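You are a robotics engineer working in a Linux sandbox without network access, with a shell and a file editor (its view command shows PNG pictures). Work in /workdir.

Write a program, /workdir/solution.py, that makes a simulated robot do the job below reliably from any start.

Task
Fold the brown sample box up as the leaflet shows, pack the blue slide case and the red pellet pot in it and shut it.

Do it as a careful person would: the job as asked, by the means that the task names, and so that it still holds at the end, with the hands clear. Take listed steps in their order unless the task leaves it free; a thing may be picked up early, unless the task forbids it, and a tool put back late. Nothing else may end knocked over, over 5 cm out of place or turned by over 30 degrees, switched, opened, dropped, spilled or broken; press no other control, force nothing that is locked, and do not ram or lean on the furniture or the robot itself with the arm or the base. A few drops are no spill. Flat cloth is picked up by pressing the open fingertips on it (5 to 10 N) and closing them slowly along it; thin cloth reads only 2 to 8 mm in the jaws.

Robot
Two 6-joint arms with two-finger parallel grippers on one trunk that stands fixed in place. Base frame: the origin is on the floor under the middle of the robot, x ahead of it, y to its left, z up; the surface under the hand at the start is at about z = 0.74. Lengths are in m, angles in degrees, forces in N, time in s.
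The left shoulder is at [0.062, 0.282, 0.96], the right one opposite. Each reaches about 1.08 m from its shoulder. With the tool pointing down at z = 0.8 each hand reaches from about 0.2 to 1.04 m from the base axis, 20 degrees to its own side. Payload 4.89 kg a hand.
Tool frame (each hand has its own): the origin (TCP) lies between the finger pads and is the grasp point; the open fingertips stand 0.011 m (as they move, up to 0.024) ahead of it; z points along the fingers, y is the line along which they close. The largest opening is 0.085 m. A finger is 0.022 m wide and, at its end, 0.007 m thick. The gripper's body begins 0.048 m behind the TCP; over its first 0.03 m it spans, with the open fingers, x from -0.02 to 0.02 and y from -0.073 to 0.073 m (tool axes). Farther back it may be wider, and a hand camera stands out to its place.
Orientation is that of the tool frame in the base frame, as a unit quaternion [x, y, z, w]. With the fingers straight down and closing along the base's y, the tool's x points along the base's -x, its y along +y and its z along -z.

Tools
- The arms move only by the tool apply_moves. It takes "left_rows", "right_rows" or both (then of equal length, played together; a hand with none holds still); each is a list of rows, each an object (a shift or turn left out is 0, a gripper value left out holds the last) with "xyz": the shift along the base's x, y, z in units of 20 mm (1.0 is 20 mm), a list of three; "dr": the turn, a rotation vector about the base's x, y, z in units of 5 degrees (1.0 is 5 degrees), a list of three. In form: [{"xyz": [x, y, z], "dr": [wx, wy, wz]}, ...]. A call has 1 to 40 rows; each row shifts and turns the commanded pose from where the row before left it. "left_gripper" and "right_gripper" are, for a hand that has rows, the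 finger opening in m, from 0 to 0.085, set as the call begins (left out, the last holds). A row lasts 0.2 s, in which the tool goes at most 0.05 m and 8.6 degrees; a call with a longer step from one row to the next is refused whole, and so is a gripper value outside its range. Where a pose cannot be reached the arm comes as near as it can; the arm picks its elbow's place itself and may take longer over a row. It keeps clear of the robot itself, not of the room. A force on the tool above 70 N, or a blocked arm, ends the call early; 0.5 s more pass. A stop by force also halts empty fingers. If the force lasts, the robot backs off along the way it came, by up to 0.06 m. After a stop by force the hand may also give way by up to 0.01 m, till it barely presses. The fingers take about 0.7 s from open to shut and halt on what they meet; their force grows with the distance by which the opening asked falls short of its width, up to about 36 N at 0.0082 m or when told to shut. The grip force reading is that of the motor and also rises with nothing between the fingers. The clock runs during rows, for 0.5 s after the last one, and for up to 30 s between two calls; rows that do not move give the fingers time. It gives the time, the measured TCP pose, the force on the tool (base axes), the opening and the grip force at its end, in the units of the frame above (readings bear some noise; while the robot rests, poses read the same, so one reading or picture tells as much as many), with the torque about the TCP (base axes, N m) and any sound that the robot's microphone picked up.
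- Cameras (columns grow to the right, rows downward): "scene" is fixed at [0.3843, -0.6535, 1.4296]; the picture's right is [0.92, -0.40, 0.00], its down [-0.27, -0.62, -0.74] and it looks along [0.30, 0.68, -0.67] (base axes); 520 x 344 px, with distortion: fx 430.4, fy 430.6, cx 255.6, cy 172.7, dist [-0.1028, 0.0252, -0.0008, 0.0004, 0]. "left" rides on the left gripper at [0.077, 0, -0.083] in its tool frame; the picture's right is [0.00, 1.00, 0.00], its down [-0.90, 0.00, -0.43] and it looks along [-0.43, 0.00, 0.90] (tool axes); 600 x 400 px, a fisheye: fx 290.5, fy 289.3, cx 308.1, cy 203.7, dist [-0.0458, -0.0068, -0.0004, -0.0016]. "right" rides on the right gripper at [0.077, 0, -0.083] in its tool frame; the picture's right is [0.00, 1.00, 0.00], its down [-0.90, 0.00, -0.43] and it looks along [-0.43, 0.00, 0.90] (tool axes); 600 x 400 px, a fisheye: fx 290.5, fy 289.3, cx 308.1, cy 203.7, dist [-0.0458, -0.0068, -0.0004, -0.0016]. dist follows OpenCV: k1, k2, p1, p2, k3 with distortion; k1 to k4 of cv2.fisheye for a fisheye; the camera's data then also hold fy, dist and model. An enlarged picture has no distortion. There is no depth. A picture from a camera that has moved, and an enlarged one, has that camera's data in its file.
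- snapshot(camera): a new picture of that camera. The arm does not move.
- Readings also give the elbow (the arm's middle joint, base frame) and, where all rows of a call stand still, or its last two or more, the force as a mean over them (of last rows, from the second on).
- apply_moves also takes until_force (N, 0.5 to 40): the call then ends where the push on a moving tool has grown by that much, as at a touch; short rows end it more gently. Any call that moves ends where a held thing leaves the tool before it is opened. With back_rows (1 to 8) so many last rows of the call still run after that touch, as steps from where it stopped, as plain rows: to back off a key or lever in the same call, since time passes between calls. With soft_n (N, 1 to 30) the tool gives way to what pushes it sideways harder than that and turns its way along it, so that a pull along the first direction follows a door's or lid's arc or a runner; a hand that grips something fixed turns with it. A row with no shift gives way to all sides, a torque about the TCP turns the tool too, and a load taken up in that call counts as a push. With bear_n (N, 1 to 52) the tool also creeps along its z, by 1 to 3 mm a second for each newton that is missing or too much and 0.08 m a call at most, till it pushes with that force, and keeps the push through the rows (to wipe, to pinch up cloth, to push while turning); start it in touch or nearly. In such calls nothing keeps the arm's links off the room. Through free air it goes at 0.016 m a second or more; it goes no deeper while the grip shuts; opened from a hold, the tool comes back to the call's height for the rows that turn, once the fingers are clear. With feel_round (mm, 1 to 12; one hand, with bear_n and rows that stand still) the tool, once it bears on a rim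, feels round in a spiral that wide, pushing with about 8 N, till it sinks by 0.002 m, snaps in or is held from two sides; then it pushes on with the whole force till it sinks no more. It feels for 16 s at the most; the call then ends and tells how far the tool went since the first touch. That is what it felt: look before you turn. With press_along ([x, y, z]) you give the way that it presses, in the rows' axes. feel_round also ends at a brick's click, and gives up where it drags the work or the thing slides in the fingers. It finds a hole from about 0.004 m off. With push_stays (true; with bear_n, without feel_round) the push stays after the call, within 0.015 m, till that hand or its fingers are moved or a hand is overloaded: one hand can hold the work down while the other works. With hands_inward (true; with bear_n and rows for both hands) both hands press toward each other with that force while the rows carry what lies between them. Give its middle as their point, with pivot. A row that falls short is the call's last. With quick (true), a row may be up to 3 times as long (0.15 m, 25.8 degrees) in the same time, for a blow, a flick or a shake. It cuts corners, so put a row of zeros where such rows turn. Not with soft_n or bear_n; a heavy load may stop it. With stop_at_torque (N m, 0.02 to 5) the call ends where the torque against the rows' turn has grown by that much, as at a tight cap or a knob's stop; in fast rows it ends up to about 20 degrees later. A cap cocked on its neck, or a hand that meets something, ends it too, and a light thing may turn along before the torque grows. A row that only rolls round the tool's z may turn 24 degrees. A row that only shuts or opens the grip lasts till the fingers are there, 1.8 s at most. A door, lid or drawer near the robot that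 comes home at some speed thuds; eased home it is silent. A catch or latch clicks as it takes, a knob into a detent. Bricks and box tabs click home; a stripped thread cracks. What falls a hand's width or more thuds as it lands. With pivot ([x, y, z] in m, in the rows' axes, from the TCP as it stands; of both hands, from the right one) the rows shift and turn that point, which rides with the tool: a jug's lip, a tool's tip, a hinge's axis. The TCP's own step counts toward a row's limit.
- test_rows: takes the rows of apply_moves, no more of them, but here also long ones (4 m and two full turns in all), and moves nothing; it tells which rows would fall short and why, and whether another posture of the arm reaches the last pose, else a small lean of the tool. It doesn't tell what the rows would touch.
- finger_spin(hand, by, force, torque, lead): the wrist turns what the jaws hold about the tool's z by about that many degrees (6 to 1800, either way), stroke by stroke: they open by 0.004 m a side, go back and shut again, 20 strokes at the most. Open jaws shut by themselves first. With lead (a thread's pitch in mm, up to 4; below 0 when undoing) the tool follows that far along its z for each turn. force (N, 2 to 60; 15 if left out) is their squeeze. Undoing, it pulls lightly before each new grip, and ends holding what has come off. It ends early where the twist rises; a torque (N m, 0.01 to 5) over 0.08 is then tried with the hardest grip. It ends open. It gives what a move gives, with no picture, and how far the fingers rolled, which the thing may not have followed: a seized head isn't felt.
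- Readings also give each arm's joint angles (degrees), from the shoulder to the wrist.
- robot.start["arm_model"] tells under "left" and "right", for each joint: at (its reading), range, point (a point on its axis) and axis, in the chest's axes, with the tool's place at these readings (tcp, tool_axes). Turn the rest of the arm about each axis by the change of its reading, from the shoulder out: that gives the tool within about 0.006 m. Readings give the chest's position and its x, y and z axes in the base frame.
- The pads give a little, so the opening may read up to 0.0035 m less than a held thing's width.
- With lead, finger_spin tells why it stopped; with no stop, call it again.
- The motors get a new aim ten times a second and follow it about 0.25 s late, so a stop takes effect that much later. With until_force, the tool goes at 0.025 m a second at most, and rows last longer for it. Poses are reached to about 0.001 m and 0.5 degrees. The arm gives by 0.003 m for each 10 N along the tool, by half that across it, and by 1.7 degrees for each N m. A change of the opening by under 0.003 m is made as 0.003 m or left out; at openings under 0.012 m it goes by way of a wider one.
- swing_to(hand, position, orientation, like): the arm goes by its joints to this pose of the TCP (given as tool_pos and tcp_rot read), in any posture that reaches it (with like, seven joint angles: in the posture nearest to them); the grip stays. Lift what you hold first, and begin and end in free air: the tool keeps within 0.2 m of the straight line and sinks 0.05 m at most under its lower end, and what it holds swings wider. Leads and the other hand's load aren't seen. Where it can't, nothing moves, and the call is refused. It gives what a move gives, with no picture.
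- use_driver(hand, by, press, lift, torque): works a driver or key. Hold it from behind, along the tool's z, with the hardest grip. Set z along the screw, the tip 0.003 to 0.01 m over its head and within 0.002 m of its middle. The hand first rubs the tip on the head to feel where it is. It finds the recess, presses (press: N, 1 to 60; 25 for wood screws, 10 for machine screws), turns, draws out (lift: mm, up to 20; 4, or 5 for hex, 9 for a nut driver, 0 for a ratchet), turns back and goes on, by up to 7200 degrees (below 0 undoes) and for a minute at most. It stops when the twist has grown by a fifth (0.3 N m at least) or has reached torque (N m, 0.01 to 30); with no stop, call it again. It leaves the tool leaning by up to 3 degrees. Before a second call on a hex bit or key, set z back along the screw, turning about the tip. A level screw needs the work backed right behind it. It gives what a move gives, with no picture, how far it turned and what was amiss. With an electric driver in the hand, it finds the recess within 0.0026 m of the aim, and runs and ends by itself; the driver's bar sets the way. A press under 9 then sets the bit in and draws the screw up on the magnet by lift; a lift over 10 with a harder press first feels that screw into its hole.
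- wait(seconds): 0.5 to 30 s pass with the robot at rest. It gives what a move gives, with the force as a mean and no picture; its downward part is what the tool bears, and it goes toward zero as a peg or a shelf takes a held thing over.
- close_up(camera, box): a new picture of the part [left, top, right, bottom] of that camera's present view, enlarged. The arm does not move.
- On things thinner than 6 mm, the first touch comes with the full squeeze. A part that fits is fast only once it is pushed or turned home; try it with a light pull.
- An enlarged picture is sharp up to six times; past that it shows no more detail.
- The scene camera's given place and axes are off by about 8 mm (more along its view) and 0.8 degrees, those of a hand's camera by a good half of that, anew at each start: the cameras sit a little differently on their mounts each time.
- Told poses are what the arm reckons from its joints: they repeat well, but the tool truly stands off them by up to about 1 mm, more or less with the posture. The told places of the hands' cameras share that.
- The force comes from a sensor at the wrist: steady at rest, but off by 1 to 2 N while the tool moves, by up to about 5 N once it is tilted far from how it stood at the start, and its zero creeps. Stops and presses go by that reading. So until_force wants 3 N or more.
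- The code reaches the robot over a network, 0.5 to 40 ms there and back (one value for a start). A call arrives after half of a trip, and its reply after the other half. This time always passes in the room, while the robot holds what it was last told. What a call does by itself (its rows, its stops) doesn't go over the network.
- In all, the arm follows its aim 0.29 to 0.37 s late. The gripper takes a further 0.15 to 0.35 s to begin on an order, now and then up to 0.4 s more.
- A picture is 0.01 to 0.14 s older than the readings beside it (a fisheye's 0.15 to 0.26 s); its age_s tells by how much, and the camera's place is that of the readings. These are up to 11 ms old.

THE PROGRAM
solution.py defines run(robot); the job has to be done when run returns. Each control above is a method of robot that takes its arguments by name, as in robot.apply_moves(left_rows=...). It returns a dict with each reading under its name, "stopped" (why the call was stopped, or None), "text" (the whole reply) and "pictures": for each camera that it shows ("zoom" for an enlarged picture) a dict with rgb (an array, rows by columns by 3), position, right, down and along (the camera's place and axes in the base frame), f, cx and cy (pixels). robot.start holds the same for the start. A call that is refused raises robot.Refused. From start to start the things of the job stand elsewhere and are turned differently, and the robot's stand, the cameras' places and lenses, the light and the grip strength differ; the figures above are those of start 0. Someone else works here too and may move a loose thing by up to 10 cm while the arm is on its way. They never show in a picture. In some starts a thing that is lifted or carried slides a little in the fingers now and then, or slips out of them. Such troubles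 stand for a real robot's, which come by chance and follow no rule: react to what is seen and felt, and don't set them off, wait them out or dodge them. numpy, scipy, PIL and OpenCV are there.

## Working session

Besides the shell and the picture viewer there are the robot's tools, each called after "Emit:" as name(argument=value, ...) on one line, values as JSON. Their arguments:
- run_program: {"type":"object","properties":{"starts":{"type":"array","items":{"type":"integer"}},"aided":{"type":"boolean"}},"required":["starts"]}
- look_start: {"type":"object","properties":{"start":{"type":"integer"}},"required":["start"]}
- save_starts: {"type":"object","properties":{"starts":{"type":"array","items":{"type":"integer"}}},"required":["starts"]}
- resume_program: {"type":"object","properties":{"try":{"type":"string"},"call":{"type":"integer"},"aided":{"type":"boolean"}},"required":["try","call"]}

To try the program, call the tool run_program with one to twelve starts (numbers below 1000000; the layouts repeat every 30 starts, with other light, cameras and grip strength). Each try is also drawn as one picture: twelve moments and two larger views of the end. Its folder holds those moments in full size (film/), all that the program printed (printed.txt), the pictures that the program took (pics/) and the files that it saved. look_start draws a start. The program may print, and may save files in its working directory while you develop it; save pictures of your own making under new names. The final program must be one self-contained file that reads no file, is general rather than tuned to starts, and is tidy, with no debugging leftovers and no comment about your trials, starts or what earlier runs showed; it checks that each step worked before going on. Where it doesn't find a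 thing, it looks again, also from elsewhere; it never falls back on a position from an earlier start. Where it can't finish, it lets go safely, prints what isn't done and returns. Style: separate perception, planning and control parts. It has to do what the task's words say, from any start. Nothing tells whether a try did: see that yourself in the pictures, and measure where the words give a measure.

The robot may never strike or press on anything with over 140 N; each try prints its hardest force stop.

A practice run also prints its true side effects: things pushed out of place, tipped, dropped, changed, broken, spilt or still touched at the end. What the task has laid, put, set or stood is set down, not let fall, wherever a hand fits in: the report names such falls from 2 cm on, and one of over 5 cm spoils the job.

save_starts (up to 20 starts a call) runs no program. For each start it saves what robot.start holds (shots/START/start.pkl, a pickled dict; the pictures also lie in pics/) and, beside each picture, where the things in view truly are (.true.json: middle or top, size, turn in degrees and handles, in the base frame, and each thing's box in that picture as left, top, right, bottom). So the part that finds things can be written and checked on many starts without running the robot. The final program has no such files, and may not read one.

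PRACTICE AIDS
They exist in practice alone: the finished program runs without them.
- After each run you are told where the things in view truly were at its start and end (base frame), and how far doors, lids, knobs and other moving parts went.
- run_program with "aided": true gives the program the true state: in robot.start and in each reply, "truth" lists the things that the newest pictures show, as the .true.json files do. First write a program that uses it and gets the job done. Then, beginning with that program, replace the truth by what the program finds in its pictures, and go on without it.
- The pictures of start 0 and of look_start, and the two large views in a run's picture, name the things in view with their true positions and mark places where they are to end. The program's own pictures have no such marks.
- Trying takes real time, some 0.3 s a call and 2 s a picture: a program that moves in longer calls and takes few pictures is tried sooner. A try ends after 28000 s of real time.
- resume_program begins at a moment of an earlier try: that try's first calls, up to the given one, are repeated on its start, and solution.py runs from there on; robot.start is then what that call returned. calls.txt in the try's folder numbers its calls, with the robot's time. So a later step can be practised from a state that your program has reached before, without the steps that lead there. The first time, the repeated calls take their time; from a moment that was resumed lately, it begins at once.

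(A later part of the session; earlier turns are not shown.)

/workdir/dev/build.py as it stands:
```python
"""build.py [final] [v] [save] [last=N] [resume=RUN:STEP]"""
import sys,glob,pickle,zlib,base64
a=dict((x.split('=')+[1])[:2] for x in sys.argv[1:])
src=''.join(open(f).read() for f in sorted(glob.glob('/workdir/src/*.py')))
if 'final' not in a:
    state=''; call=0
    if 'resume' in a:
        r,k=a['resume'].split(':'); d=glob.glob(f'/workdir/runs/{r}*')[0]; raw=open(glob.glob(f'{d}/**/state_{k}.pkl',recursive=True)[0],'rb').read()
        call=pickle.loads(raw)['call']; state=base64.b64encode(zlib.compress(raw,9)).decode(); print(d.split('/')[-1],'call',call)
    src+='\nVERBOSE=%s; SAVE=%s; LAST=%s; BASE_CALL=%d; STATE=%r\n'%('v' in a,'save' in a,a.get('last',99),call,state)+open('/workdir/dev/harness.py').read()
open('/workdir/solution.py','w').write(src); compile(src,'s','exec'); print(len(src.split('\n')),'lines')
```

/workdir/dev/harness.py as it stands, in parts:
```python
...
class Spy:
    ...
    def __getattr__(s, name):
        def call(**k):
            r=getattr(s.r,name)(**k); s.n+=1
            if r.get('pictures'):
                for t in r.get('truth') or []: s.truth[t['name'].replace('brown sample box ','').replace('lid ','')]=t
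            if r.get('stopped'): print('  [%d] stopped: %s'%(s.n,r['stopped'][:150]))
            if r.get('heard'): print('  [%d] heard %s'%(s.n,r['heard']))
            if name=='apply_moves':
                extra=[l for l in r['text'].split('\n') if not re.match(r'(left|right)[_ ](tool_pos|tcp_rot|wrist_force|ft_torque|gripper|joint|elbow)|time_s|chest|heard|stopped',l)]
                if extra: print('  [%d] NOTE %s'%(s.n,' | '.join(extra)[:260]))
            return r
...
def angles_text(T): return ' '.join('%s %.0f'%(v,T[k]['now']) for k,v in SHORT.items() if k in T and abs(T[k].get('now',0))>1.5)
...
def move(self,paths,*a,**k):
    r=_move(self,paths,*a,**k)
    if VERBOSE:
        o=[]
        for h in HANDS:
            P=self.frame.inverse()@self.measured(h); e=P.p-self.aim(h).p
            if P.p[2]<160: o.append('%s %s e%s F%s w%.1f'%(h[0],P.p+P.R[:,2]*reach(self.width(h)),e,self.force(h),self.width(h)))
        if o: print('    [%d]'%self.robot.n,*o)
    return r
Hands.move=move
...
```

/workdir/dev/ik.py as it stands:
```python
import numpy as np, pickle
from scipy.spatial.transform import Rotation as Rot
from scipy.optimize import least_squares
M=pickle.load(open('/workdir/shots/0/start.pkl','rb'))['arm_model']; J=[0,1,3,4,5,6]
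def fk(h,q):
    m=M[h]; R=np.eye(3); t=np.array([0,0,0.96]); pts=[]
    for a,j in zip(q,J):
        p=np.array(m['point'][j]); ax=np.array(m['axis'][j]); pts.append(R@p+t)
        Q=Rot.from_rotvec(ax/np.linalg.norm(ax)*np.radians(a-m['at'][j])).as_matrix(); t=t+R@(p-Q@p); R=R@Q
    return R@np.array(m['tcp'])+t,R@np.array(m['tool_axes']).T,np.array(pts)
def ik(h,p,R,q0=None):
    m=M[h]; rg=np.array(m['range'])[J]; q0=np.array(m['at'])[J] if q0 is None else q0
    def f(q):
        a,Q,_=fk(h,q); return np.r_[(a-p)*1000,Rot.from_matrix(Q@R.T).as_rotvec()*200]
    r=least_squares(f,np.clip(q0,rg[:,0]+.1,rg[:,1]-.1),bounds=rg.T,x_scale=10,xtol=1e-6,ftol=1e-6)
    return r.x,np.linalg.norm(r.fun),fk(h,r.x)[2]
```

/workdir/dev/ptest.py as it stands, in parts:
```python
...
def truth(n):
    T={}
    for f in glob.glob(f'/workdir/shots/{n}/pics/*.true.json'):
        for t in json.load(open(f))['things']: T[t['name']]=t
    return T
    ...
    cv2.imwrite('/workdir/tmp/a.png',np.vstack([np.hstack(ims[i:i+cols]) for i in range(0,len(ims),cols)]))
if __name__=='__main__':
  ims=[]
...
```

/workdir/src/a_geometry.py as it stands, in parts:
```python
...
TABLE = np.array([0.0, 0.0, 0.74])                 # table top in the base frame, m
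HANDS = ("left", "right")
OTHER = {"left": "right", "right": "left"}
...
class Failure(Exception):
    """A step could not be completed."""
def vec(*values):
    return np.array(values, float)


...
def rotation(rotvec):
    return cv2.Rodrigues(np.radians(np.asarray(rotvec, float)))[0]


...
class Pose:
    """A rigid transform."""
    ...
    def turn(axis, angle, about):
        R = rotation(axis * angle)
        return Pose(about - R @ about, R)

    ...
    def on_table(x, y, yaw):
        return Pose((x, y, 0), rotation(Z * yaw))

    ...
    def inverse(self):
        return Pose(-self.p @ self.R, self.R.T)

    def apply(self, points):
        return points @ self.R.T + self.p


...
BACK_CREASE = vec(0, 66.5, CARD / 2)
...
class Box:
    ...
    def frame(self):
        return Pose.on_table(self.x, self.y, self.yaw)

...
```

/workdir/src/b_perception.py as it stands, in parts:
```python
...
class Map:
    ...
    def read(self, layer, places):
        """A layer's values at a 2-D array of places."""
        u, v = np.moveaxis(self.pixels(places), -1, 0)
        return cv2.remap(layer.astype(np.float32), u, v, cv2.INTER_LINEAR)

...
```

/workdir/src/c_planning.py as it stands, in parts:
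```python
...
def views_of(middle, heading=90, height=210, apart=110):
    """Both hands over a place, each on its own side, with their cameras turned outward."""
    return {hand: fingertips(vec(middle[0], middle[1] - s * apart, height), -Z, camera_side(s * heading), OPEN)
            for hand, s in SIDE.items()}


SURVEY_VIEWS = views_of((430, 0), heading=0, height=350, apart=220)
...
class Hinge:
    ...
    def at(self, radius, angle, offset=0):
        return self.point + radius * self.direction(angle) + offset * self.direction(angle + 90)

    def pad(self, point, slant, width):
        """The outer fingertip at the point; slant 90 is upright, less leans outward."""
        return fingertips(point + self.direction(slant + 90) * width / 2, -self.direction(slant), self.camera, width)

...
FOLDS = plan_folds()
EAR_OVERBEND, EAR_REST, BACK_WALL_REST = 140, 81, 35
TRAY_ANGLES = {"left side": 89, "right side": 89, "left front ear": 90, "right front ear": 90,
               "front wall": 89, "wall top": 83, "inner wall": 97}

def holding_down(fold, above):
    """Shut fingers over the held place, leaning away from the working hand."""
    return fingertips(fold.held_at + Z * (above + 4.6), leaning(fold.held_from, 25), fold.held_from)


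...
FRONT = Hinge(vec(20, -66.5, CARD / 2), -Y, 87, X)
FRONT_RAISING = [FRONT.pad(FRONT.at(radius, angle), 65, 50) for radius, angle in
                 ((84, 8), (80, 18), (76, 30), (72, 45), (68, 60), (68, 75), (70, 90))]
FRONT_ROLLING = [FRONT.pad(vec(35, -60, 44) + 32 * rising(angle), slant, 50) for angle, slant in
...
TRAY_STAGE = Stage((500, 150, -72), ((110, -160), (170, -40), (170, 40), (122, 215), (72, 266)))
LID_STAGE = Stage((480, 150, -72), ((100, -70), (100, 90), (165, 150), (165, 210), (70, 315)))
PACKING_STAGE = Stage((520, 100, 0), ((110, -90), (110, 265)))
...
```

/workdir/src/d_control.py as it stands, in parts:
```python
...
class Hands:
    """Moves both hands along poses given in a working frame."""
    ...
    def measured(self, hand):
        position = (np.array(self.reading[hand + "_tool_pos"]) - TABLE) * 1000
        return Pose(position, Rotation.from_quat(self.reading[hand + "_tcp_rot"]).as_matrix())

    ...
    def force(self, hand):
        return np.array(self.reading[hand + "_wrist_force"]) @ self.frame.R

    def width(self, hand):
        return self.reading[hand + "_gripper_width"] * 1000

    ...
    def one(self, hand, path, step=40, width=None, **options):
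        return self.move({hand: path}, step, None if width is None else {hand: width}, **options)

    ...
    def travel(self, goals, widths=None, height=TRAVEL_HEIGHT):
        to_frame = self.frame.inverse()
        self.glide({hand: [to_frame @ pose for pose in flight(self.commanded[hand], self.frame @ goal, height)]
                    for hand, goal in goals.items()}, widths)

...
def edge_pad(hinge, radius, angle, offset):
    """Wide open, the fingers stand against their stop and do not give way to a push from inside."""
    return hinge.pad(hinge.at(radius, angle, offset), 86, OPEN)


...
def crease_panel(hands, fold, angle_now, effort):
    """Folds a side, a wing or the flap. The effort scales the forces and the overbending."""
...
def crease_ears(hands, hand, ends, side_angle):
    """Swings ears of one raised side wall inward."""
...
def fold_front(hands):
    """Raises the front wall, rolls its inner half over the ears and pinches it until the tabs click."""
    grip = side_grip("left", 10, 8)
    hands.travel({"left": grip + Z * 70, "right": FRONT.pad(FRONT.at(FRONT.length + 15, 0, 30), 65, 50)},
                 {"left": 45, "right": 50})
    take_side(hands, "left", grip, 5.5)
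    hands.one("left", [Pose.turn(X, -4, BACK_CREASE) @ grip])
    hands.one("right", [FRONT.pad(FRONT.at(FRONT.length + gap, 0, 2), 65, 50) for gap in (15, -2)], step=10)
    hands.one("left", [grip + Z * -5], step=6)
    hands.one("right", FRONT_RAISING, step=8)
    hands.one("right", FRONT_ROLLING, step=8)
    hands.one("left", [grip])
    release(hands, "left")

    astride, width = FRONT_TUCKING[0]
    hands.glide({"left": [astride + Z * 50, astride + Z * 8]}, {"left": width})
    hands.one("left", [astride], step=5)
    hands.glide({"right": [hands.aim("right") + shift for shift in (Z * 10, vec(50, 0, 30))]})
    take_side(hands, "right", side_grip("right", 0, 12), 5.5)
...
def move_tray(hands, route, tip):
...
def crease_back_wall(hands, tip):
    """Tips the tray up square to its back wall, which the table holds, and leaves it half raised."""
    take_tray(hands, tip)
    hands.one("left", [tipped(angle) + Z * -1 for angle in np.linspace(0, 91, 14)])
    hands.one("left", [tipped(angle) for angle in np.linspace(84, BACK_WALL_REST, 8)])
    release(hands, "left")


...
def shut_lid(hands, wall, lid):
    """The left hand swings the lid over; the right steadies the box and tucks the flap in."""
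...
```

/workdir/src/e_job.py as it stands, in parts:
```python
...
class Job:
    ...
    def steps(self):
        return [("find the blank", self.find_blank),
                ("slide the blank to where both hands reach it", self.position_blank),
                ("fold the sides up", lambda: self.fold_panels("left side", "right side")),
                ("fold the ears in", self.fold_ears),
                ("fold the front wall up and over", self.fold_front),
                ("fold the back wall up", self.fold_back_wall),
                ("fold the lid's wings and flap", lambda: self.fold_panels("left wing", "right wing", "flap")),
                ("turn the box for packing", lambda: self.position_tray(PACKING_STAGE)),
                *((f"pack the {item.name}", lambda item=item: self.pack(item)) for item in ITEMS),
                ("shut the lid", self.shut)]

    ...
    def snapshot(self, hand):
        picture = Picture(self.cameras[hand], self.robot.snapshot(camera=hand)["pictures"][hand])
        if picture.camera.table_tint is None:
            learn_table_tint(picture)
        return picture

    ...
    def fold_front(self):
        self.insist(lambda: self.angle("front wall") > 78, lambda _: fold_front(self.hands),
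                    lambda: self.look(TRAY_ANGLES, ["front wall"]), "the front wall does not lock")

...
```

```bash
cd /workdir; cat > dev/dry.py <<'E'
import sys,glob,pickle
sys.path.insert(0,'/workdir/dev')
exec(''.join(open(f).read() for f in sorted(glob.glob('/workdir/src/*.py'))))
import ik
np.set_printoptions(precision=1,suppress=True,linewidth=200)
class Fake:
    class Refused(Exception): pass
    def __init__(s):
        s.start=pickle.load(open('/workdir/shots/0/start.pkl','rb')); s.r={k:v for k,v in s.start.items() if k.startswith(('left','right'))}; s.q={h:None for h in HANDS}; s.reset()
    def reset(s): s.bad={h:0 for h in HANDS}; s.lo={h:np.full(6,999.) for h in HANDS}; s.hi={h:np.full(6,-999.) for h in HANDS}; s.rows=0
    def apply_moves(s,**k):
        for h in HANDS:
            p=np.array(s.r[h+'_tool_pos']); R=Rotation.from_quat(s.r[h+'_tcp_rot']).as_matrix(); rows=k[h+'_rows']; assert len(rows)<=40
            for i,row in enumerate(rows):
                assert np.linalg.norm(row['xyz'])<2.5 and np.linalg.norm(row['dr'])<1.72
                p=p+np.array(row['xyz'])*0.02; R=rotation(np.array(row['dr'])*5)@R
                if (i%3==2 or i==len(rows)-1) and any(np.abs(r['xyz']+r['dr']).max()>1e-6 for r in rows):
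                    q,e,_=ik.ik(h,p,R,s.q[h]); s.q[h]=q; s.bad[h]=max(s.bad[h],e); s.lo[h]=np.minimum(s.lo[h],q); s.hi[h]=np.maximum(s.hi[h],q)
            s.r[h+'_tool_pos']=p; s.r[h+'_tcp_rot']=Rotation.from_matrix(R).as_quat()
            if h+'_gripper' in k: s.r[h+'_gripper_width']=max(k[h+'_gripper'],0.003)+(0.004 if 0.025<k[h+'_gripper']<0.046 else 0)
        s.rows+=len(rows)
        return dict(s.r,stopped=None,heard='click, click')
def hold_down(hands,fold): hands.one(OTHER[fold.hand],[holding_down(fold,0)])
def lift_edge(hands,hand,hinge,force): hands.one(hand,[edge_pad(hinge,hinge.length,a,0) for a in (0,45)])
def trial(A,B,C,quiet=False):
    f=Fake(); H=Hands(f)
    def look(spot,focus=0):
        H.frame=Pose(); H.travel(views_of(Pose.on_table(*spot).apply(Y*focus)),None,190); H.frame=Pose.on_table(*spot)
    def do(name,fn,spot,focus=0):
        f.reset(); look(spot,focus); fn()
        if not quiet or max(f.bad.values())>1: print('%-12s'%name,f.rows,*['%s err %.0f %s..%s'%(h[0],f.bad[h],f.lo[h].astype(int),f.hi[h].astype(int)) for h in HANDS])
    do('survey',lambda:(setattr(H,'frame',Pose()),H.travel(SURVEY_VIEWS),H.travel(views_of(vec(*A[:2])+(70,0),-40,170,130))),A)
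    for n in ('left side','right side'): do(n,lambda:crease_panel(H,FOLDS[n],0,1),A)
    for h in HANDS: do('ears '+h,lambda:crease_ears(H,h,[-1,1],68),A)
    do('front',lambda:fold_front(H),A)
    do('back',lambda:crease_back_wall(H,0),B,60)
    for n in ('left wing','right wing','flap'): do(n,lambda:crease_panel(H,FOLDS[n],0,1),B,150)
    do('turn',lambda:move_tray(H,np.linspace(B,C,10),35),B,150)
    do('shut',lambda:shut_lid(H,35,0),C,60)
if __name__=='__main__':
    print(np.array(ik.M['left']['range'])[ik.J].T,np.array(ik.M['right']['range'])[ik.J].T,sep='\n')
    trial(TRAY_STAGE.best,LID_STAGE.best,PACKING_STAGE.best)
    for A,B,C in (((450,130,-66),(410,170,-66),(470,150,0)),((520,260,-72),(500,260,-72),(520,220,0)),((450,260,-66),(420,250,-66),(450,220,0)),((540,50,-72),(540,80,-72),(540,100,0))):
        print(A,B,C); trial(A,B,C,True)
E
time python3 dev/dry.py
```

```text
[[-170.  -95.    2.  -66. -170. -175.]
 [ 170.  112.  164.  273.  170.  175.]]
[[-170.  -95.    2.  -66. -170. -175.]
 [ 170.  112.  164.  273.  170.  175.]]
survey       45 l err 0 [  0 -12  89  94  89 -86]..[  9  19 117 123  89  40] r err 0 [  9 -12  86  94  89 -55]..[ 34  29 107 115  90  69]
left side    90 l err 0 [-13   0 110 117  65 -86]..[ 10  21 144 165  89  28] r err 0 [ 25  22  84 111  65 -81]..[ 34  40 100 144  89  56]
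right side   85 l err 0 [ -9  -8 117 117  65 -86]..[  3  23 140 169  89   9] r err 0 [ 21  22  89 112  65 -81]..[ 36  40 103 143  89  18]
ears left    92 l err 0 [ -6  -8 116 117  65 -86]..[ 14  26 146 156  89 -57] r err 0 [ 24  22  90 112  65 -81]..[ 34  40 100 144  89   6]
ears right   84 l err 0 [ -6  -1 111 117  65 -86]..[  4  23 140 169  89 -67] r err 0 [ 25  19  72 112  65 -81]..[ 38  49 111 142  89 -55]
front        161 l err 0 [ -6  -4 117 117  65 -86]..[ 27  23 142 187 110  24] r err 0 [ 33  15  67 107  86 -74]..[ 51  43 121 176 103  16]
back         85 l err 0 [ -4  -5  77  66  77 -89]..[ 19  48 148 199 107  33] r err 0 [ 33  27  82 110  89 -56]..[ 34  27  84 111  89  16]
left wing    84 l err 0 [-14   2 100 113  65 -92]..[  8  37 120 152  99  26] r err 0 [ 25  27  63 103  65 -82]..[ 33  55  81 128  89 -56]
right wing   82 l err 0 [ -9  12 101 115  65 -92]..[ -2  32 118 155  89  10] r err 0 [ 22  38  44 103  65 -82]..[ 38  65  70 126  99  20]
flap         70 l err 0 [ -9  11  68  91  65 -92]..[  6  51 114 142  91 -65] r err 0 [ 26  38  58 103  65 -79]..[ 31  52  76 133  89   9]
turn         75 l err 0 [ -2   6  65  81  81 -92]..[ 39  39 146 199 119 133] r err 0 [ 27  38  65 103  65 -79]..[ 31  40  72 117  89 -58]
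shut         109 l err 0 [-29   0  95  94  49 -88]..[ 39  25 127 149 112 133] r err 0 [ -1  17  65 103  30 -58]..[ 33  43 128 182  89  22]
(450, 130, -66) (410, 170, -66) (470, 150, 0)
(520, 260, -72) (500, 260, -72) (520, 220, 0)
right wing   82 l err 0 [ -21   14   99  115   64 -102]..[-12  32 115 147  89   0] r err 22 [ 28  54   2  81  65 -75]..[ 42  86  46 117  98  23]
(450, 260, -66) (420, 250, -66) (450, 220, 0)
back         85 l err 3 [ -16  -25   95   74   83 -103]..[  5  39 163 222 104  25] r err 0 [ 43  32  71 106  89 -46]..[ 43  35  74 107  89  19]
(540, 50, -72) (540, 80, -72) (540, 100, 0)
real	0m16.994s
user	0m17.047s
sys	0m0.056s
```

Emit:
run_program(starts=[1], aided=true)

```text
start 1: the program ran to its end; ended at 235 s after 127 calls; force stops 0; side effects: none; picture: runs/034_start1/film.png
truly, at the start (base frame, m): brown sample box middle [0.472, 0.139, 0.741], turned -105.0 degrees; blue slide case middle [0.569, -0.28, 0.753], turned -143.0 degrees; brown sample box inside top [0.473, 0.139, 0.743], turned -105.0 degrees; red pellet pot middle [0.528, -0.217, 0.753], turned -157.0 degrees; grey sample tray middle [0.548, -0.247, 0.744], turned -147.0 degrees; brown sample box left back ear middle [0.584, 0.225, 0.741], turned to 0.0 degrees (shut 90.0, open 0.0); brown sample box left side middle [0.501, 0.247, 0.741], turned to 0.0 degrees (shut 90.0, open 0.0); brown sample box left lid wing middle [0.664, 0.193, 0.741], turned to 0.0 degrees (shut 90.0, open 0.0); yellow lens cloth middle [0.63, -0.482, 0.762], its own corners [[0.596, -0.401, 0.741], [0.587, -0.474, 0.758], [0.646, -0.615, 0.741], [0.599, -0.498, 0.768]], 18% lying open; brown sample box back wall middle [0.556, 0.116, 0.741], turned to -0.0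 degrees (shut 90.0, open 0.0); brown sample box lid middle [0.635, 0.095, 0.741], turned to -0.0 degrees (shut 90.0, open 0.0); brown sample box left front ear middle [0.415, 0.27, 0.741], turned to -0.0 degrees (shut 90.0, open 0.0); brown sample box front wall middle [0.387, 0.162, 0.741], turned to -0.0 degrees (shut 90.0, open 0.0); brown sample box lid flap middle [0.71, 0.075, 0.741], turned to 0.0 degrees (shut 90.0, open 0.0); brown sample box wall top middle [0.364, 0.168, 0.741], turned to -0.0 degrees (shut 90.0, open 0.0); brown sample box right back ear middle [0.526, 0.009, 0.741], turned to 0.0 degrees (shut 90.0, open 0.0)
truly, at the end (base frame, m): brown sample box middle [0.498, 0.154, 0.742], turned -74.0 degrees; blue slide case middle [0.569, -0.28, 0.753], turned -143.0 degrees; brown sample box inside top [0.5, 0.155, 0.743], turned -74.0 degrees; red pellet pot middle [0.528, -0.217, 0.753], turned -157.0 degrees; brown sample box left front ear middle [0.411, 0.208, 0.77], turned to 74.9 degrees (shut 90.0, open 0.0); brown sample box left side middle [0.472, 0.249, 0.761], turned to 68.4 degrees (shut 90.0, open 0.0); brown sample box left back ear middle [0.541, 0.247, 0.769], turned to 81.6 degrees (shut 90.0, open 0.0); brown sample box right front ear middle [0.454, 0.063, 0.77], turned to 81.3 degrees (shut 90.0, open 0.0); brown sample box front wall middle [0.414, 0.13, 0.742], turned to 0.5 degrees (shut 90.0, open 0.0); brown sample box wall top middle [0.391, 0.124, 0.742], turned to 0.6 degrees (shut 90.0, open 0.0); brown sample box inner wall middle [0.369, 0.117, 0.742], turned to 0.3 degrees (shut 90.0, open 0.0); grey sample tray middle [0.548, -0.247, 0.744], turned -147.0 degrees; brown sample box right back ear middle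 [0.584, 0.097, 0.769], turned to 80.3 degrees (shut 90.0, open 0.0); brown sample box right side middle [0.525, 0.058, 0.761], turned to 67.7 degrees (shut 90.0, open 0.0); brown sample box back wall middle [0.582, 0.178, 0.742], turned to -0.0 degrees (shut 90.0, open 0.0); brown sample box left lid wing middle [0.636, 0.299, 0.742], turned to 0.0 degrees (shut 90.0, open 0.0)
truly, parts that move: brown sample box left back ear turns from 90 (shut) to 0 (open) degrees: 0 at the start, -1 to 161.1 on the way, 81.6 at the end; brown sample box left side turns from 90 (shut) to 0 (open) degrees: 0 at the start, 0 to 134.7 on the way, 68.4 at the end; brown sample box left lid wing turns from 90 (shut) to 0 (open) degrees: 0 at the start, 0 to 0 on the way, 0 at the end; brown sample box back wall turns from 90 (shut) to 0 (open) degrees: -0 at the start, -0 to 3.6 on the way, -0 at the end; brown sample box lid turns from 90 (shut) to 0 (open) degrees: -0 at the start, -0 to 0.1 on the way, -0 at the end; brown sample box left front ear turns from 90 (shut) to 0 (open) degrees: -0 at the start, -1 to 157.7 on the way, 74.9 at the end; brown sample box front wall turns from 90 (shut) to 0 (open) degrees: -0 at the start, -0 to 1.3 on the way, 0.5 at the end; brown sample box lid flap turns from 90 (shut) to 0 (open) degrees: 0 at the start, 0 to 0 on the way, 0 at the end
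force: [1.24, -4.15, 1.6] | right_mean force: [-0.91, 2.63, 4.1]
    [107] l [-34.7 -62.5  22.3] e[9.3 0.7 6. ] F[4.5 0.3 1.6] w0.0 r [90.4  0.2 14. ] e[-0.8  0.   2.1] F[-2.8 -1.5  6.7] w3.2
  [108] NOTE left_mean force: [0.43, -0.51, 0.65] | right_mean force: [-0.63, 0.82, 4.49]
    [108] l [-33.8 -62.5  23.2] e[10.1  0.6  7.1] F[-0.   0.3  0.3] w18.8 r [91.4  0.2 13.9] e[ 0.1 -0.   2. ] F[-0.1 -1.6  5.5] w2.8
  [109] NOTE left_mean force: [0.73, -1.98, 0.96] | right_mean force: [-1.07, 1.08, 4.59]
    [109] l [-34.  -62.5  23.4] e[9.9 0.7 7.1] F[2.3 0.5 0.5] w0.0 r [90.9  0.2 13.9] e[-0.4 -0.1  2. ] F[-0.8 -1.7  5.5] w3.2
  [110] NOTE left_mean force: [0.44, -1.16, 0.69] | right_mean force: [-0.83, 0.93, 4.84]
    [110] l [-33.7 -62.8  22.3] e[10.1  0.3  6.2] F[0.9 0.3 0.4] w18.8 r [91.3  0.2 13.9] e[-0.  -0.1  2. ] F[-0.6 -0.9  4.6] w3.2
  [111] NOTE left_mean force: [-0.27, 0.02, -0.57] | right_mean force: [-0.1, 0.09, 0.54]
    [111] l [-34.8 -62.3  23.8] e[9.1 0.8 6.3] F[-0.3 -0.3 -0.7] w37.9 r [91.3 -0.1 14. ] e[-0.1 -0.1  0.8] F[-0.2 -0.1 -0.3] w37.9
    [112] l [-44.3 -62.3 107.2] e[ 0.5  0.9 -0.3] F[-0.1  0.1  0.1] w37.9 r [ 91.8   0.5 103.5] e[0.3 0.5 0.3] F[ 0.2  0.1 -0.2] w37.9
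Trying again: the tabs did not click
  [113] NOTE left_mean force: [0.1, 0.19, -0.23] | right_mean force: [0.06, -0.12, -0.23]
    [113] l [-44.4 -62.3 109.4] e[0. 0. 0.] F[-0.2  0.3 -0.1] w52.8 r [ 91.8   0.4 103.6] e[-0.  -0.1  0.1] F[ 0.2  0.4 -0.1] w37.9
  [114] NOTE left_mean force: [0.1, 0.18, -0.2] | right_mean force: [0.09, -0.16, -0.2]
    [114] l [-44.4 -62.3 109.4] e[0. 0. 0.] F[-0.1  0.1 -0.3] w52.8 r [ 91.8   0.4 105.8] e[-0.  -0.1  0.1] F[-0.1  0.2 -0.4] w52.8
  [116] NOTE left_mean force: [-0.14, 0.33, -0.38] | right_mean force: [0.39, 0.06, 0.14]
  [118] box not located; true [498.4 154.  -74.4] LS 68 RS 68 LBE 82 RBE 80 LFE 75 RFE 81
  [119] NOTE left_mean force: [0.46, 0.25, -0.47] | right_mean force: [0.28, -0.21, 0.1]
  [121] box not located; true [498.4 154.  -74.4] LS 68 RS 68 LBE 82 RBE 80 LFE 75 RFE 81
  [122] NOTE left_mean force: [-0.27, 0.56, -0.64] | right_mean force: [-0.02, -0.13, -0.01]
  [124] box not located; true [498.4 154.  -74.4] LS 68 RS 68 LBE 82 RBE 80 LFE 75 RFE 81
Gave up: the box cannot be made out. Not done: fold the front wall up and over; fold the back wall up; fold the lid's wings and flap; turn the box for packing; pack the blue slide case; pack the red pellet pot; shut the lid
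END LS 68 RS 68 LBE 82 RBE 80 LFE 75 RFE 81
```

```bash
cd /workdir; sed -i 's/(left|right)\[_ \](tool_pos/(left|right)[_ ](mean|tool_pos/' dev/harness.py; grep -v 'NOTE left_mean' runs/034_start1/printed.txt | cut -c1-200 | head -125; ls runs/034_start1
```

```text
== 0 find the blank (call 0, 0 s real)
[9] found [ 471.1  138.8 -104.8] err [ 0.3 -0.5  0.1] tilt 0 |  | true 
  edge 280.0 mounts [ 1.4  1.7  2.7 -0.1  0.2 -0.4] [ 4.   0.1 -9.  -0.4  0.5 -0.5] spots [500. 150. -72.] [480. 150. -72.] [520. 100.   0.]
== 1 slide the blank to where both hands reach it (call 9, 14 s real)
    [10] l [680.4 190.3   9.2] e[-0.7  0.3  0.2] F[ 0.4  0.4 -0.7] w0.0 r [357.1  52.2   9.5] e[-0.4 -0.7  0.5] F[-0.1 -0.9  0.1] w0.0
    [11] l [680.4 190.3   3. ] e[-0.6  0.3  4. ] F[-5.2  1.8  9.7] w0.0 r [357.2  52.5   3.1] e[-0.4 -0.4  4.1] F[-1.3 -2.3 10.3] w0.0
    [12] l [649.7 306.    3.3] e[ 0.6 -0.6  4.3] F[ 1.3 -2.2  8. ] w0.0 r [449.9  17.2   2.9] e[-0.9  0.8  3.9] F[-4.3  0.7 10.4] w0.0
    [13] l [648.6 307.   39.5] e[-0.4  0.3  0.5] F[-0.9  0.5 -0.4] w0.0 r [451.3  16.2  38.8] e[ 0.4 -0.2 -0.2] F[ 0.3  0.4 -0.5] w0.0
[16] look [501.2 150.9 -73.7] err [ 0.9 -0.1  0.3] tilt 0 |  | true 
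== 2 fold the sides up (call 16, 46 s real)
    [17] l [-98.7  -1.1   8.1] e[-0.1 -1.1 -0.5] F[-0.3 -0.1 -0.7] w85.3 r [50.3 -0.2 15.7] e[ 0.4 -0.3  0.1] F[-0.1  0.9  0.1] w0.0
    [18] l [-98.8  -1.3   8.5] e[-0.1 -0.2  0.4] F[-0.3 -0.1 -0.7] w85.3 r [50.2  0.6  7. ] e[0.3 0.7 9.3] F[ 0.2 -4.9 21.5] w0.0
    [19] l [-98.8  -1.3   8.4] e[-0.1 -0.2  0.3] F[-0.3 -0.1 -0.6] w85.3 r [50.3  0.6  6.9] e[0.2 1.9 9.3] F[ 1.1 -2.7 21. ] w0.0
    [20] l [-98.1   0.2   3.8] e[0.5 0.2 1.2] F[0.2 1.3 1.1] w85.3 r [50.3  0.6  6.9] e[0.2 1.9 9.3] F[ 0.9 -2.7 21.3] w0.0
    [21] l [-90.2   0.2   3.4] e[-2.2  0.1  0.7] F[-9.5 -0.   2.1] w85.5 r [50.3  0.6  6.9] e[0.2 1.9 9.3] F[ 1.3 -2.6 21.1] w0.0
    [22] l [-90.1   0.2   3.3] e[-2.7  0.2  0.6] F[-10.9  -0.6   2.4] w85.5 r [50.3  0.7  6.9] e[0.3 2.  9.3] F[ 1.7 -2.4 20.8] w0.0
    [23] l [-79.3  -0.2  30.4] e[-1.9 -0.2 -0.1] F[-7.7 -0.8  0.3] w85.5 r [50.7  0.7  6.9] e[0.7 1.9 9.3] F[ 2.9  0.4 20.2] w0.0
    [24] l [-99.5   0.3  32. ] e[0.4 0.3 0.4] F[-0.1  0.2 -0.9] w85.3 r [50.7  0.7  6.9] e[0.7 1.9 9.3] F[ 3.2 -0.2 20.8] w0.0
    [25] l [-122.     0.4   14.7] e[0.4 0.3 0.6] F[-1.2  1.2 -0.7] w50.4 r [50.7  0.7  6.9] e[0.7 1.9 9.3] F[ 2.5  0.  20.2] w0.0
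    [26] l [-44.2  -0.   26.2] e[-0.6 -0.1  1.4] F[-4.  -1.1  3.1] w50.8 r [50.7  0.9  6.9] e[0.7 2.  9.3] F[ 2.4  0.1 20.1] w0.0
    [27] l [-90.6   0.1  35.7] e[ 0.2 -0.   0.3] F[ 0.3  1.4 -0.3] w50.4 r [50.7  0.9  6.9] e[0.7 2.  9.3] F[ 3.2  0.2 20.8] w0.0
    [28] l [-95.7  -0.1  85.6] e[ 0.  -0.2  0.2] F[-0.5  1.1 -0.3] w50.4 r [50.7  0.9  6.9] e[0.7 2.  9.3] F[ 2.8  0.2 20.5] w0.0
    [29] l [-95.6   0.3  85.4] e[ 0.1  0.4 -0.2] F[-0.8  1.4 -0.2] w50.4 r [75.6 -1.1 52.4] e[0.1 0.2 0.4] F[-0.5  1.3 -0.3] w0.0
[32] look [501.1 149.9 -73.6] err [0.1 0.1 0.6] tilt 0 | LS 67 | true LS 68
    [33] l [-49.7  -1.3  16.2] e[ 0.4 -1.3  0.6] F[-0.8  1.9  0.1] w0.0 r [98.1  0.5  7.5] e[-0.5  0.6 -1.1] F[-0.2  0.5  0.3] w85.3
    [34] l [-49.5  -0.9   7.5] e[ 0.4 -0.9  9.8] F[-1.3 -7.1 29.3] w0.0 r [98.1 -0.1  8.1] e[ 0.  -0.6  0.6] F[-0.1  0.2  0.5] w85.3
    [35] l [-49.4  -1.    7.5] e[0.6 0.9 9.8] F[-1.7 -1.6 28.5] w0.0 r [98.1 -0.   8. ] e[ 0.1 -0.5  0.5] F[-0.2 -0.2  0.4] w85.3
    [36] l [-49.4  -1.    7.5] e[0.6 0.9 9.8] F[-0.8 -0.6 26.8] w0.0 r [99.3 -1.1  3.4] e[ 0.6 -1.1  0.8] F[0.3 0.4 0.2] w85.3
    [37] l [-49.4  -1.    7.5] e[0.6 0.9 9.8] F[-1.4 -1.7 28.4] w0.0 r [98.7 -0.9  2.7] e[ 0.  -1.   1.1] F[ 0.5 -0.6  1.8] w85.3
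    [38] l [-49.4  -0.9   7.5] e[0.6 1.  9.8] F[-1.9 -1.  28.4] w0.0 r [98.7 -0.9  2.6] e[ 0. -1.  2.] F[-0.3  0.2  3.8] w85.3
    [39] l [-49.5  -0.8   7.5] e[0.5 1.1 9.8] F[-1.6 -1.7 28.5] w0.0 r [90.6 -0.1  2.8] e[ 2.5 -0.1  2.1] F[ 5.8 -1.   4.6] w85.5
    [40] l [-49.6  -0.8   7.4] e[0.5 1.1 9.8] F[-2.1 -1.2 28.3] w0.0 r [90.5 -0.   2.7] e[ 3.8 -0.1  2. ] F[ 8.1 -0.9  4.5] w85.5
    [41] l [-49.6  -0.8   7.4] e[0.5 1.1 9.8] F[-2.1 -1.2 28.4] w0.0 r [90.4  0.1  2.5] e[4.4 0.1 1.9] F[11.  -1.9  5.2] w85.5
    [42] l [-49.9  -0.8   7.4] e[0.2 1.  9.8] F[-3.3 -1.3 28.7] w0.0 r [79.7 -0.4 29.2] e[ 2.6 -0.4  0.5] F[9.2 0.6 1.6] w85.5
    [43] l [-49.8  -0.7   7.4] e[0.2 1.1 9.8] F[-3.2 -1.3 28.5] w0.0 r [99.6 -0.8 32.2] e[-0.4 -0.8  0.6] F[-0.3  0.1  0.2] w85.3
    [44] l [-49.8  -0.7   7.4] e[0.2 1.1 9.8] F[-3.3 -1.3 28.6] w0.0 r [122.7  -0.6  14.5] e[ 0.4 -0.7  0.4] F[-0.2  1.1  0.1] w50.4
    [45] l [-49.9  -0.7   7.4] e[0.1 1.2 9.8] F[-3.1 -1.4 29.4] w0.0 r [44.3 -0.7 26.8] e[ 0.8 -1.   2. ] F[2.3 0.6 3. ] w50.8
    [46] l [-49.9  -0.6   7.4] e[0.1 1.3 9.8] F[-3.  -0.8 28.4] w0.0 r [90.7 -0.7 35.2] e[-0.  -1.  -0.2] F[-0.6  1.2 -0.2] w50.4
    [47] l [-49.9  -0.6   7.4] e[0.1 1.3 9.8] F[-3.1 -0.9 28.4] w0.0 r [95.8 -0.4 85.3] e[ 0.1 -0.5 -0.1] F[ 0.1  1.2 -0.4] w50.4
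    [48] l [-75.   -1.9  52.1] e[0.5 0.1 0.1] F[-1.2  1.5 -0.3] w0.0 r [95.3 -0.6 85.6] e[-0.5 -0.2  0.3] F[-0.3  1.3 -0.2] w50.4
[51] look [500.3 152.1 -73.7] err [-0.   0.2  0.3] tilt 0 | RS 65 | true LS 68 RS 67
== 3 fold the ears in (call 51, 137 s real)
    [52] l [-50.2  -0.5  15.7] e[-0.2 -0.6  0.1] F[-1.1  1.3  0.3] w0.0 r [128.5 -96.4  12.1] e[ 0.1 -0.3  0.1] F[-0.1 -0.3  0.2] w0.0
    [53] l [-50.2  -0.4   7.4] e[-0.3 -0.6  9.7] F[-1.1 -3.7 29.6] w0.0 r [128.4 -96.9  12.5] e[-0.  -0.5  0.4] F[ 0.3 -0.2  0.2] w0.0
    [54] l [-50.2  -0.4   7.4] e[-0.3  0.5  9.7] F[ 0.5 -1.2 29.6] w0.0 r [128.5 -96.8  12.5] e[-0.  -0.4  0.4] F[ 0.2 -0.2  0.3] w0.0
    [55] l [-50.3  -0.3   7.4] e[-0.4  0.6  9.7] F[ 0.2 -1.  29.5] w0.0 r [ 75.5 -44.1  12.2] e[ 0.3 -0.   0.2] F[-0.4 -0.8  0.3] w0.0
    [56] l [-50.3  -0.3   7.4] e[-0.4  0.6  9.7] F[-0.  -0.7 28.9] w0.0 r [ 76.7 -89.5  12.6] e[ 0.2 -0.1  0.6] F[ 0.3  0.8 -0.1] w0.0
    [57] l [-50.3  -0.3   7.4] e[-0.4  0.6  9.7] F[ 0.2 -0.8 29.1] w0.0 r [ 77.1 -89.8  72.1] e[ 0.7 -0.3  0.1] F[ 0.4  0.2 -0.2] w0.0
    [58] l [-50.2  -0.2   7.4] e[-0.4  0.7  9.7] F[ 0.  -0.6 29.2] w0.0 r [128.7  95.8  12.3] e[ 0.2 -0.4  0.3] F[ 0.1  0.5 -0.1] w0.0
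    [59] l [-50.3  -0.2   7.4] e[-0.5  0.7  9.7] F[ 0.3 -0.3 29.1] w0.0 r [74.8 44.2 12. ] e[-0.2  0.2  0. ] F[-0.5  0.8  0.4] w0.0
    [60] l [-50.3  -0.2   7.4] e[-0.5  0.7  9.7] F[-0.1 -0.7 29.4] w0.0 r [76.9 89.8 11.6] e[ 0.7  0.4 -0.4] F[0.2 0.3 0. ] w0.0
    [61] l [-50.3  -0.2   7.4] e[-0.5  0.7  9.7] F[ 0.3 -0.3 29.2] w0.0 r [76.4 89.3 71.4] e[ 0.2 -0.2 -0.6] F[ 0.1  0.4 -0.6] w0.0
    [62] l [-76.1  -1.3  51.4] e[-0.8 -0.2 -0.6] F[-1.1  1.3 -0.6] w0.0 r [76.  89.5 71. ] e[-0.5  0.2 -0.4] F[ 0.5  0.3 -0.5] w0.0
[65] look [499.7 153.7 -73.7] err [ 0.2 -0.4  0.5] tilt 0 | RFE 81 RBE 80 | true LS 68 RS 63 RBE 80 RFE 82
    [66] l [-128.9  -97.3   12. ] e[-0.9 -1.1  0. ] F[ 0.5 -0.7 -0.1] w0.0 r [49.9 -0.3 15.5] e[-0.1 -0.2 -0.1] F[-0.2  1.4  0.2] w0.0
    [67] l [-128.8  -97.4   12.2] e[ 0.1 -0.1  0.2] F[ 0.5 -0.6 -0.2] w0.0 r [50.1  0.2  7. ] e[0.2 0.2 9.3] F[ 0.5 -5.  21.1] w0.0
    [68] l [-128.9  -97.4   12.2] e[-0.  -0.1  0.2] F[ 0.4 -0.7 -0.3] w0.0 r [50.1  0.3  6.9] e[0.  1.6 9.3] F[-1.7 -1.1 20.1] w0.0
    [69] l [-74.2 -43.9  11.6] e[-0.2  0.1 -0.4] F[ 0.5 -1.1  0.5] w0.0 r [50.1  0.3  6.9] e[0.  1.6 9.3] F[-1.2 -1.4 20.2] w0.0
    [70] l [-75.1 -89.2  11.9] e[ 0.3  0.4 -0.1] F[-0.7  0.3 -1.5] w0.0 r [50.2  0.3  6.9] e[0.1 1.7 9.3] F[-0.9 -0.7 20.3] w0.0
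    [71] l [-75.  -89.8  71.9] e[ 0.4 -0.3 -0.1] F[-0.8  0.4 -1.2] w0.0 r [50.2  0.3  6.9] e[0.1 1.7 9.3] F[-1.1 -0.5 19.9] w0.0
    [72] l [-128.1   96.6   12.5] e[-0.1  0.4  0.5] F[-0.5 -0.3  0. ] w0.0 r [50.3  0.3  6.9] e[0.2 1.7 9.3] F[-1.3 -0.7 20.2] w0.0
    [73] l [-74.6  44.3  11.9] e[-0.4  0.3 -0.1] F[ 0.3  1.1 -0.8] w0.0 r [50.3  0.4  6.9] e[0.2 1.7 9.3] F[-1.8 -0.3 19.7] w0.0
    [74] l [-76.   89.4  11.8] e[-0.5  0.  -0.2] F[-0.2 -0.2 -0.6] w0.0 r [50.3  0.4  6.9] e[0.2 1.7 9.3] F[-1.1 -0.8 19.4] w0.0
    [75] l [-75.8  89.5  71.5] e[-0.3 -0.1 -0.5] F[ 0.1 -1.2 -1.5] w0.0 r [50.3  0.4  6.9] e[0.2 1.7 9.3] F[-0.8 -0.9 20.6] w0.0
    [76] l [-75.8  89.7  71.5] e[0.1 0.2 0. ] F[-0.6 -0.5  0. ] w0.0 r [75.3 -1.2 52.2] e[-0.3  0.3  0.2] F[-0.   1.  -0.8] w0.0
[79] look [499.7 152.  -73.7] err [-0.1 -0.3  0.5] tilt 0 | LFE 79 LBE 81 | true LS 64 RS 63 LBE 82 RBE 80 LFE 80 RFE 82
== 4 fold the front wall up and over (call 79, 224 s real)
    [80] l [-91.6   9.8  80.7] e[-0.1 -0.1  0.6] F[-0.7  0.6  0.1] w45.2 r [  19.6 -145.5   41.1] e[-0.4  0.5 -0.9] F[-0.2  0.2 -2.2] w50.0
    [81] l [-97.3  10.1  10.5] e[-0.4  0.1  0.4] F[-1.  -0.1 -0.2] w45.2 r [  19.5 -145.6   41.1] e[-0.  -0.1  0. ] F[-0.6  0.2 -2.3] w50.0
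    [82] l [-91.7  10.9   7.3] e[-0.2  0.9 -0.5] F[ 0.1 -0.  -1. ] w18.3 r [  19.5 -145.6   41.1] e[-0.  -0.1  0. ] F[-0.6  0.3 -2.5] w50.0
    [83] l [-91.3  10.    8.4] e[ 0.1 -0.   0.5] F[-0.4 -0.7  0.5] w2.8 r [  19.5 -145.6   41.1] e[-0.  -0.1  0. ] F[-0.4  0.2 -2.6] w50.0
    [84] l [-91.5  12.   11.8] e[0.1 1.2 0.1] F[0.6 0.1 1.9] w2.8 r [  19.6 -145.7   41.1] e[ 0.  -0.2  0. ] F[-0.1  0.2 -2.1] w50.0
    [85] l [-91.3  11.7  11.8] e[0.2 1.  0.1] F[ 0.2 -0.1  2. ] w2.8 r [  20.8 -128.6   14.1] e[ 0.7  0.2 -0. ] F[-0.6 -0.3 -1.9] w50.0
    [86] l [-90.8  11.1   8.4] e[0.6 1.  5.5] F[-1.7 -0.8 11.7] w2.8 r [  20.8 -129.    14.2] e[ 0.7 -0.2  0.1] F[ 0.2 -1.1 -2.5] w50.0
    [87] l [-90.5  10.6   7.9] e[1.  0.4 5. ] F[-0.9  1.7  5.3] w2.8 r [ 20.2 -43.9  82.1] e[ 0.2 -0.1 -0. ] F[-0.2 -0.  -2.5] w50.0
    [88] l [-90.6  10.6   7.6] e[0.9 0.3 4.7] F[-0.7 -1.4 11.5] w2.8 r [35.7 -5.3 49.1] e[ 0.9 -0.7  0.7] F[0.2 0.3 0.9] w50.0
    [89] l [-91.   10.4   8.2] e[0.4 0.3 0.3] F[ 0.2 -0.1  1.9] w2.8 r [35.8 -5.1 49.2] e[ 0.9 -0.5  0.8] F[0.5 0.4 0.6] w50.0
    [90] l [-91.3  10.4   8.9] e[ 0.1  0.3 -0.3] F[-0.3  0.1 -0.2] w37.9 r [35.7 -5.  49.2] e[ 0.8 -0.5  0.8] F[0.1 0.5 0.8] w50.0
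    [91] l [-91.4  10.4  99.5] e[0.  0.3 0.3] F[-1.   0.3 -0.9] w37.9 r [35.7 -5.  49.2] e[ 0.8 -0.5  0.8] F[0.6 0.4 1.1] w50.0
    [92] l [-45.  -52.3  46.6] e[ 0.2 -0.9  0. ] F[ 0.4 -0.1 -0.2] w46.8 r [35.8 -5.  49.2] e[ 0.9 -0.4  0.8] F[0.1 0.4 0.6] w50.0
    [93] l [-44.5 -51.3  38.5] e[0.4 0.3 0.1] F[-0.4 -0.4 -0.1] w46.8 r [35.7 -5.  49.2] e[ 0.8 -0.5  0.8] F[ 0.6 -0.2  0.7] w50.0
    [94] l [-44.4 -51.3  38.6] e[0.5 0.3 0.2] F[-0.1 -0.1  0.9] w46.8 r [85.3 -5.1 78.4] e[ 0.4 -0.6 -0. ] F[0.1 0.5 0.7] w50.0
    [95] l [-44.7 -51.3  38.6] e[0.2 0.3 0.2] F[0.2 0.2 0.4] w46.8 r [96.9  0.3 14.4] e[-0.1  0.4  0.3] F[ 0.3 -0.2  0.5] w44.8
    [96] l [-44.7 -51.3  38.5] e[0.2 0.3 0.1] F[-0.2  0.4  0.2] w46.8 r [91.4  0.2 12.3] e[0.  0.2 0.5] F[-0.   0.2 -0.4] w18.1
    [97] l [-43.6 -51.8  39.6] e[ 1.2 -0.2  1.1] F[ 4.1 -1.8  1.7] w47.2 r [90.1  0.9 14.1] e[-1.1  0.8  2.2] F[-4.7  2.6  1.5] w3.6
    [98] l [-42.6 -50.6  35.5] e[ 2.2 -0.4  2.1] F[ 7.5 -1.9  3.7] w44.4 r [89.7  0.7 14.1] e[-1.4  0.6  2.2] F[-5.6  2.4  3.3] w3.6
    [99] l [-41.9 -50.6  29.6] e[ 2.7 -0.5  2.1] F[ 8.3 -3.1  3.8] w39.6 r [89.3  0.5 14.1] e[-1.8  0.4  2.2] F[-6.3  1.7  2.8] w3.6
    [100] l [-42.  -51.4  24.8] e[ 2.7 -0.2  2.3] F[ 7.3 -2.2  3.7] w35.1 r [89.1  0.5 14.1] e[-2.   0.4  2.2] F[-7.1  0.6  3.2] w3.6
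    [101] l [-41.3 -54.7  20.2] e[3.4 0.4 2.1] F[ 8.4 -3.8  3.8] w26.5 r [88.6  0.6 14.2] e[-2.5  0.5  2.3] F[-8.5  2.1  0.7] w3.6
    [102] l [-40.9 -58.7  17.9] e[3.7 0.5 1.9] F[10.2 -3.3  4.3] w18.8 r [88.4  0.6 14.2] e[-2.6  0.5  2.3] F[-9.3  2.2  1.7] w3.6
    [103] l [-41.8 -62.9  18.1] e[2.8 0.3 1.8] F[ 9.4 -2.3  3.3] w0.0 r [88.   0.7 14.1] e[-3.   0.6  2.3] F[-10.5   2.5   2. ] w4.1
    [104] l [-38.  -63.3  20. ] e[ 6.4 -0.1  3.9] F[ 3.6 -0.9  1.1] w19.2 r [90.2  0.8 14.1] e[-1.   0.7  2.2] F[-3.8  2.3  2.7] w3.2
    [105] l [-36.6 -62.8  20.9] e[7.6 0.3 4.6] F[ 6.5 -1.1  2. ] w0.0 r [89.6  0.6 14.1] e[-1.6  0.5  2.2] F[-5.3  1.1  2.1] w3.2
    [106] l [-34.9 -62.9  22.1] e[9.2 0.3 6. ] F[ 1.8 -0.6  1. ] w18.8 r [91.   0.2 14. ] e[-0.3  0.1  2.1] F[-2.   0.6  1.8] w3.2
    [107] l [-34.7 -62.5  22.3] e[9.3 0.7 6. ] F[4.5 0.3 1.6] w0.0 r [90.4  0.2 14. ] e[-0.8  0.   2.1] F[-2.8 -1.5  6.7] w3.2
    [108] l [-33.8 -62.5  23.2] e[10.1  0.6  7.1] F[-0.   0.3  0.3] w18.8 r [91.4  0.2 13.9] e[ 0.1 -0.   2. ] F[-0.1 -1.6  5.5] w2.8
    [109] l [-34.  -62.5  23.4] e[9.9 0.7 7.1] F[2.3 0.5 0.5] w0.0 r [90.9  0.2 13.9] e[-0.4 -0.1  2. ] F[-0.8 -1.7  5.5] w3.2
    [110] l [-33.7 -62.8  22.3] e[10.1  0.3  6.2] F[0.9 0.3 0.4] w18.8 r [91.3  0.2 13.9] e[-0.  -0.1  2. ] F[-0.6 -0.9  4.6] w3.2
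    [111] l [-34.8 -62.3  23.8] e[9.1 0.8 6.3] F[-0.3 -0.3 -0.7] w37.9 r [91.3 -0.1 14. ] e[-0.1 -0.1  0.8] F[-0.2 -0.1 -0.3] w37.9
    [112] l [-44.3 -62.3 107.2] e[ 0.5  0.9 -0.3] F[-0.1  0.1  0.1] w37.9 r [ 91.8   0.5 103.5] e[0.3 0.5 0.3] F[ 0.2  0.1 -0.2] w37.9
Trying again: the tabs did not click
    [113] l [-44.4 -62.3 109.4] e[0. 0. 0.] F[-0.2  0.3 -0.1] w52.8 r [ 91.8   0.4 103.6] e[-0.  -0.1  0.1] F[ 0.2  0.4 -0.1] w37.9
    [114] l [-44.4 -62.3 109.4] e[0. 0. 0.] F[-0.1  0.1 -0.3] w52.8 r [ 91.8   0.4 105.8] e[-0.  -0.1  0.1] F[-0.1  0.2 -0.4] w52.8
  [118] box not located; true [498.4 154.  -74.4] LS 68 RS 68 LBE 82 RBE 80 LFE 75 RFE 81
  [121] box not located; true [498.4 154.  -74.4] LS 68 RS 68 LBE 82 RBE 80 LFE 75 RFE 81
  [124] box not located; true [498.4 154.  -74.4] LS 68 RS 68 LBE 82 RBE 80 LFE 75 RFE 81
Gave up: the box cannot be made out. Not done: fold the front wall up and over; fold the back wall up; fold the lid's wings and flap; turn the box for packing; pack the blue slide case; pack the red p
END LS 68 RS 68 LBE 82 RBE 80 LFE 75 RFE 81
calls.txt
film
film.png
look_016.pkl
look_032.pkl
look_051.pkl
look_065.pkl
look_079.pkl
look_118.pkl
look_121.pkl
look_124.pkl
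pics
printed.txt
solution.py
state_0.pkl
state_1.pkl
state_2.pkl
state_3.pkl
state_4.pkl
```

```bash
cd /workdir; python3 - <<'E'
import re
def sub(f,a,b):
    s=open(f).read(); assert a in s,a; open(f,'w').write(s.replace(a,b))
sub('src/c_planning.py',"((84, 8), (80, 18), (76, 30), (72, 45), (68, 60), (68, 75), (70, 90))","((79, 8), (77, 18), (74, 30), (71, 45), (68, 60), (68, 75), (70, 90))")
sub('src/d_control.py','''    hands.one("left", [Pose.turn(X, -4, BACK_CREASE) @ grip])
    hands.one("right", [FRONT.pad(FRONT.at(FRONT.length + gap, 0, 2), 65, 50) for gap in (15, -2)], step=10)
    hands.one("left", [grip + Z * -5], step=6)
    hands.one("right", FRONT_RAISING, step=8)
''','''    hands.one("left", [Pose.turn(X, -6.5, BACK_CREASE) @ grip])
    unloaded = hands.force("right")
    hands.one("right", [FRONT.pad(FRONT.at(FRONT.length + gap, 0, 3.5), 65, 50) for gap in (15, -7)], step=10)
    hands.one("left", [grip + Z * -5], step=6)
    hands.one("right", FRONT_RAISING[:3], step=8)
    if np.linalg.norm(hands.force("right") - unloaded) < 2:
        raise Failure("the front wall is not on the finger")
    hands.one("right", FRONT_RAISING[3:], step=8)
''')
sub('src/e_job.py','self.look(TRAY_ANGLES, ["front wall"])','self.look(TRAY_ANGLES, FRONT_CREASES)')
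sub('src/c_planning.py','''

def holding_down''','''FRONT_CREASES = ("front wall", "wall top", "inner wall", "left side", "right side")


def holding_down''')
sub('dev/harness.py','''        if o: print('    [%d]'%self.robot.n,*o)
''','''        if o and PEEK:
            s=self.robot; s.truth={}; s.r.snapshot; s.snapshot(camera=PEEK); o.append('\\n           '+angles_text(s.truth))
            if 'brown sample box' in s.truth: b=s.truth['brown sample box']; o.append('%s %s t%s'%(self.frame.inverse().apply((np.array(b['centre'])-TABLE)*1e3),b['yaw'],b['tilt']))
        if o: print('    [%d]'%self.robot.n,*o)
''')
sub('dev/harness.py',"if P.p[2]<160: o","if P.p[2]<160 and (h in paths or PEEK): o")
sub('dev/harness.py',"s.r.snapshot; ","")
sub('dev/build.py',"""'\\nVERBOSE=%s;""","""'\\nPEEK=%r'%a.get('peek')+'\\nVERBOSE=%s;""")
E
python3 dev/build.py v save resume=034:4
```

```text
034_start1 call 79
1386 lines
```

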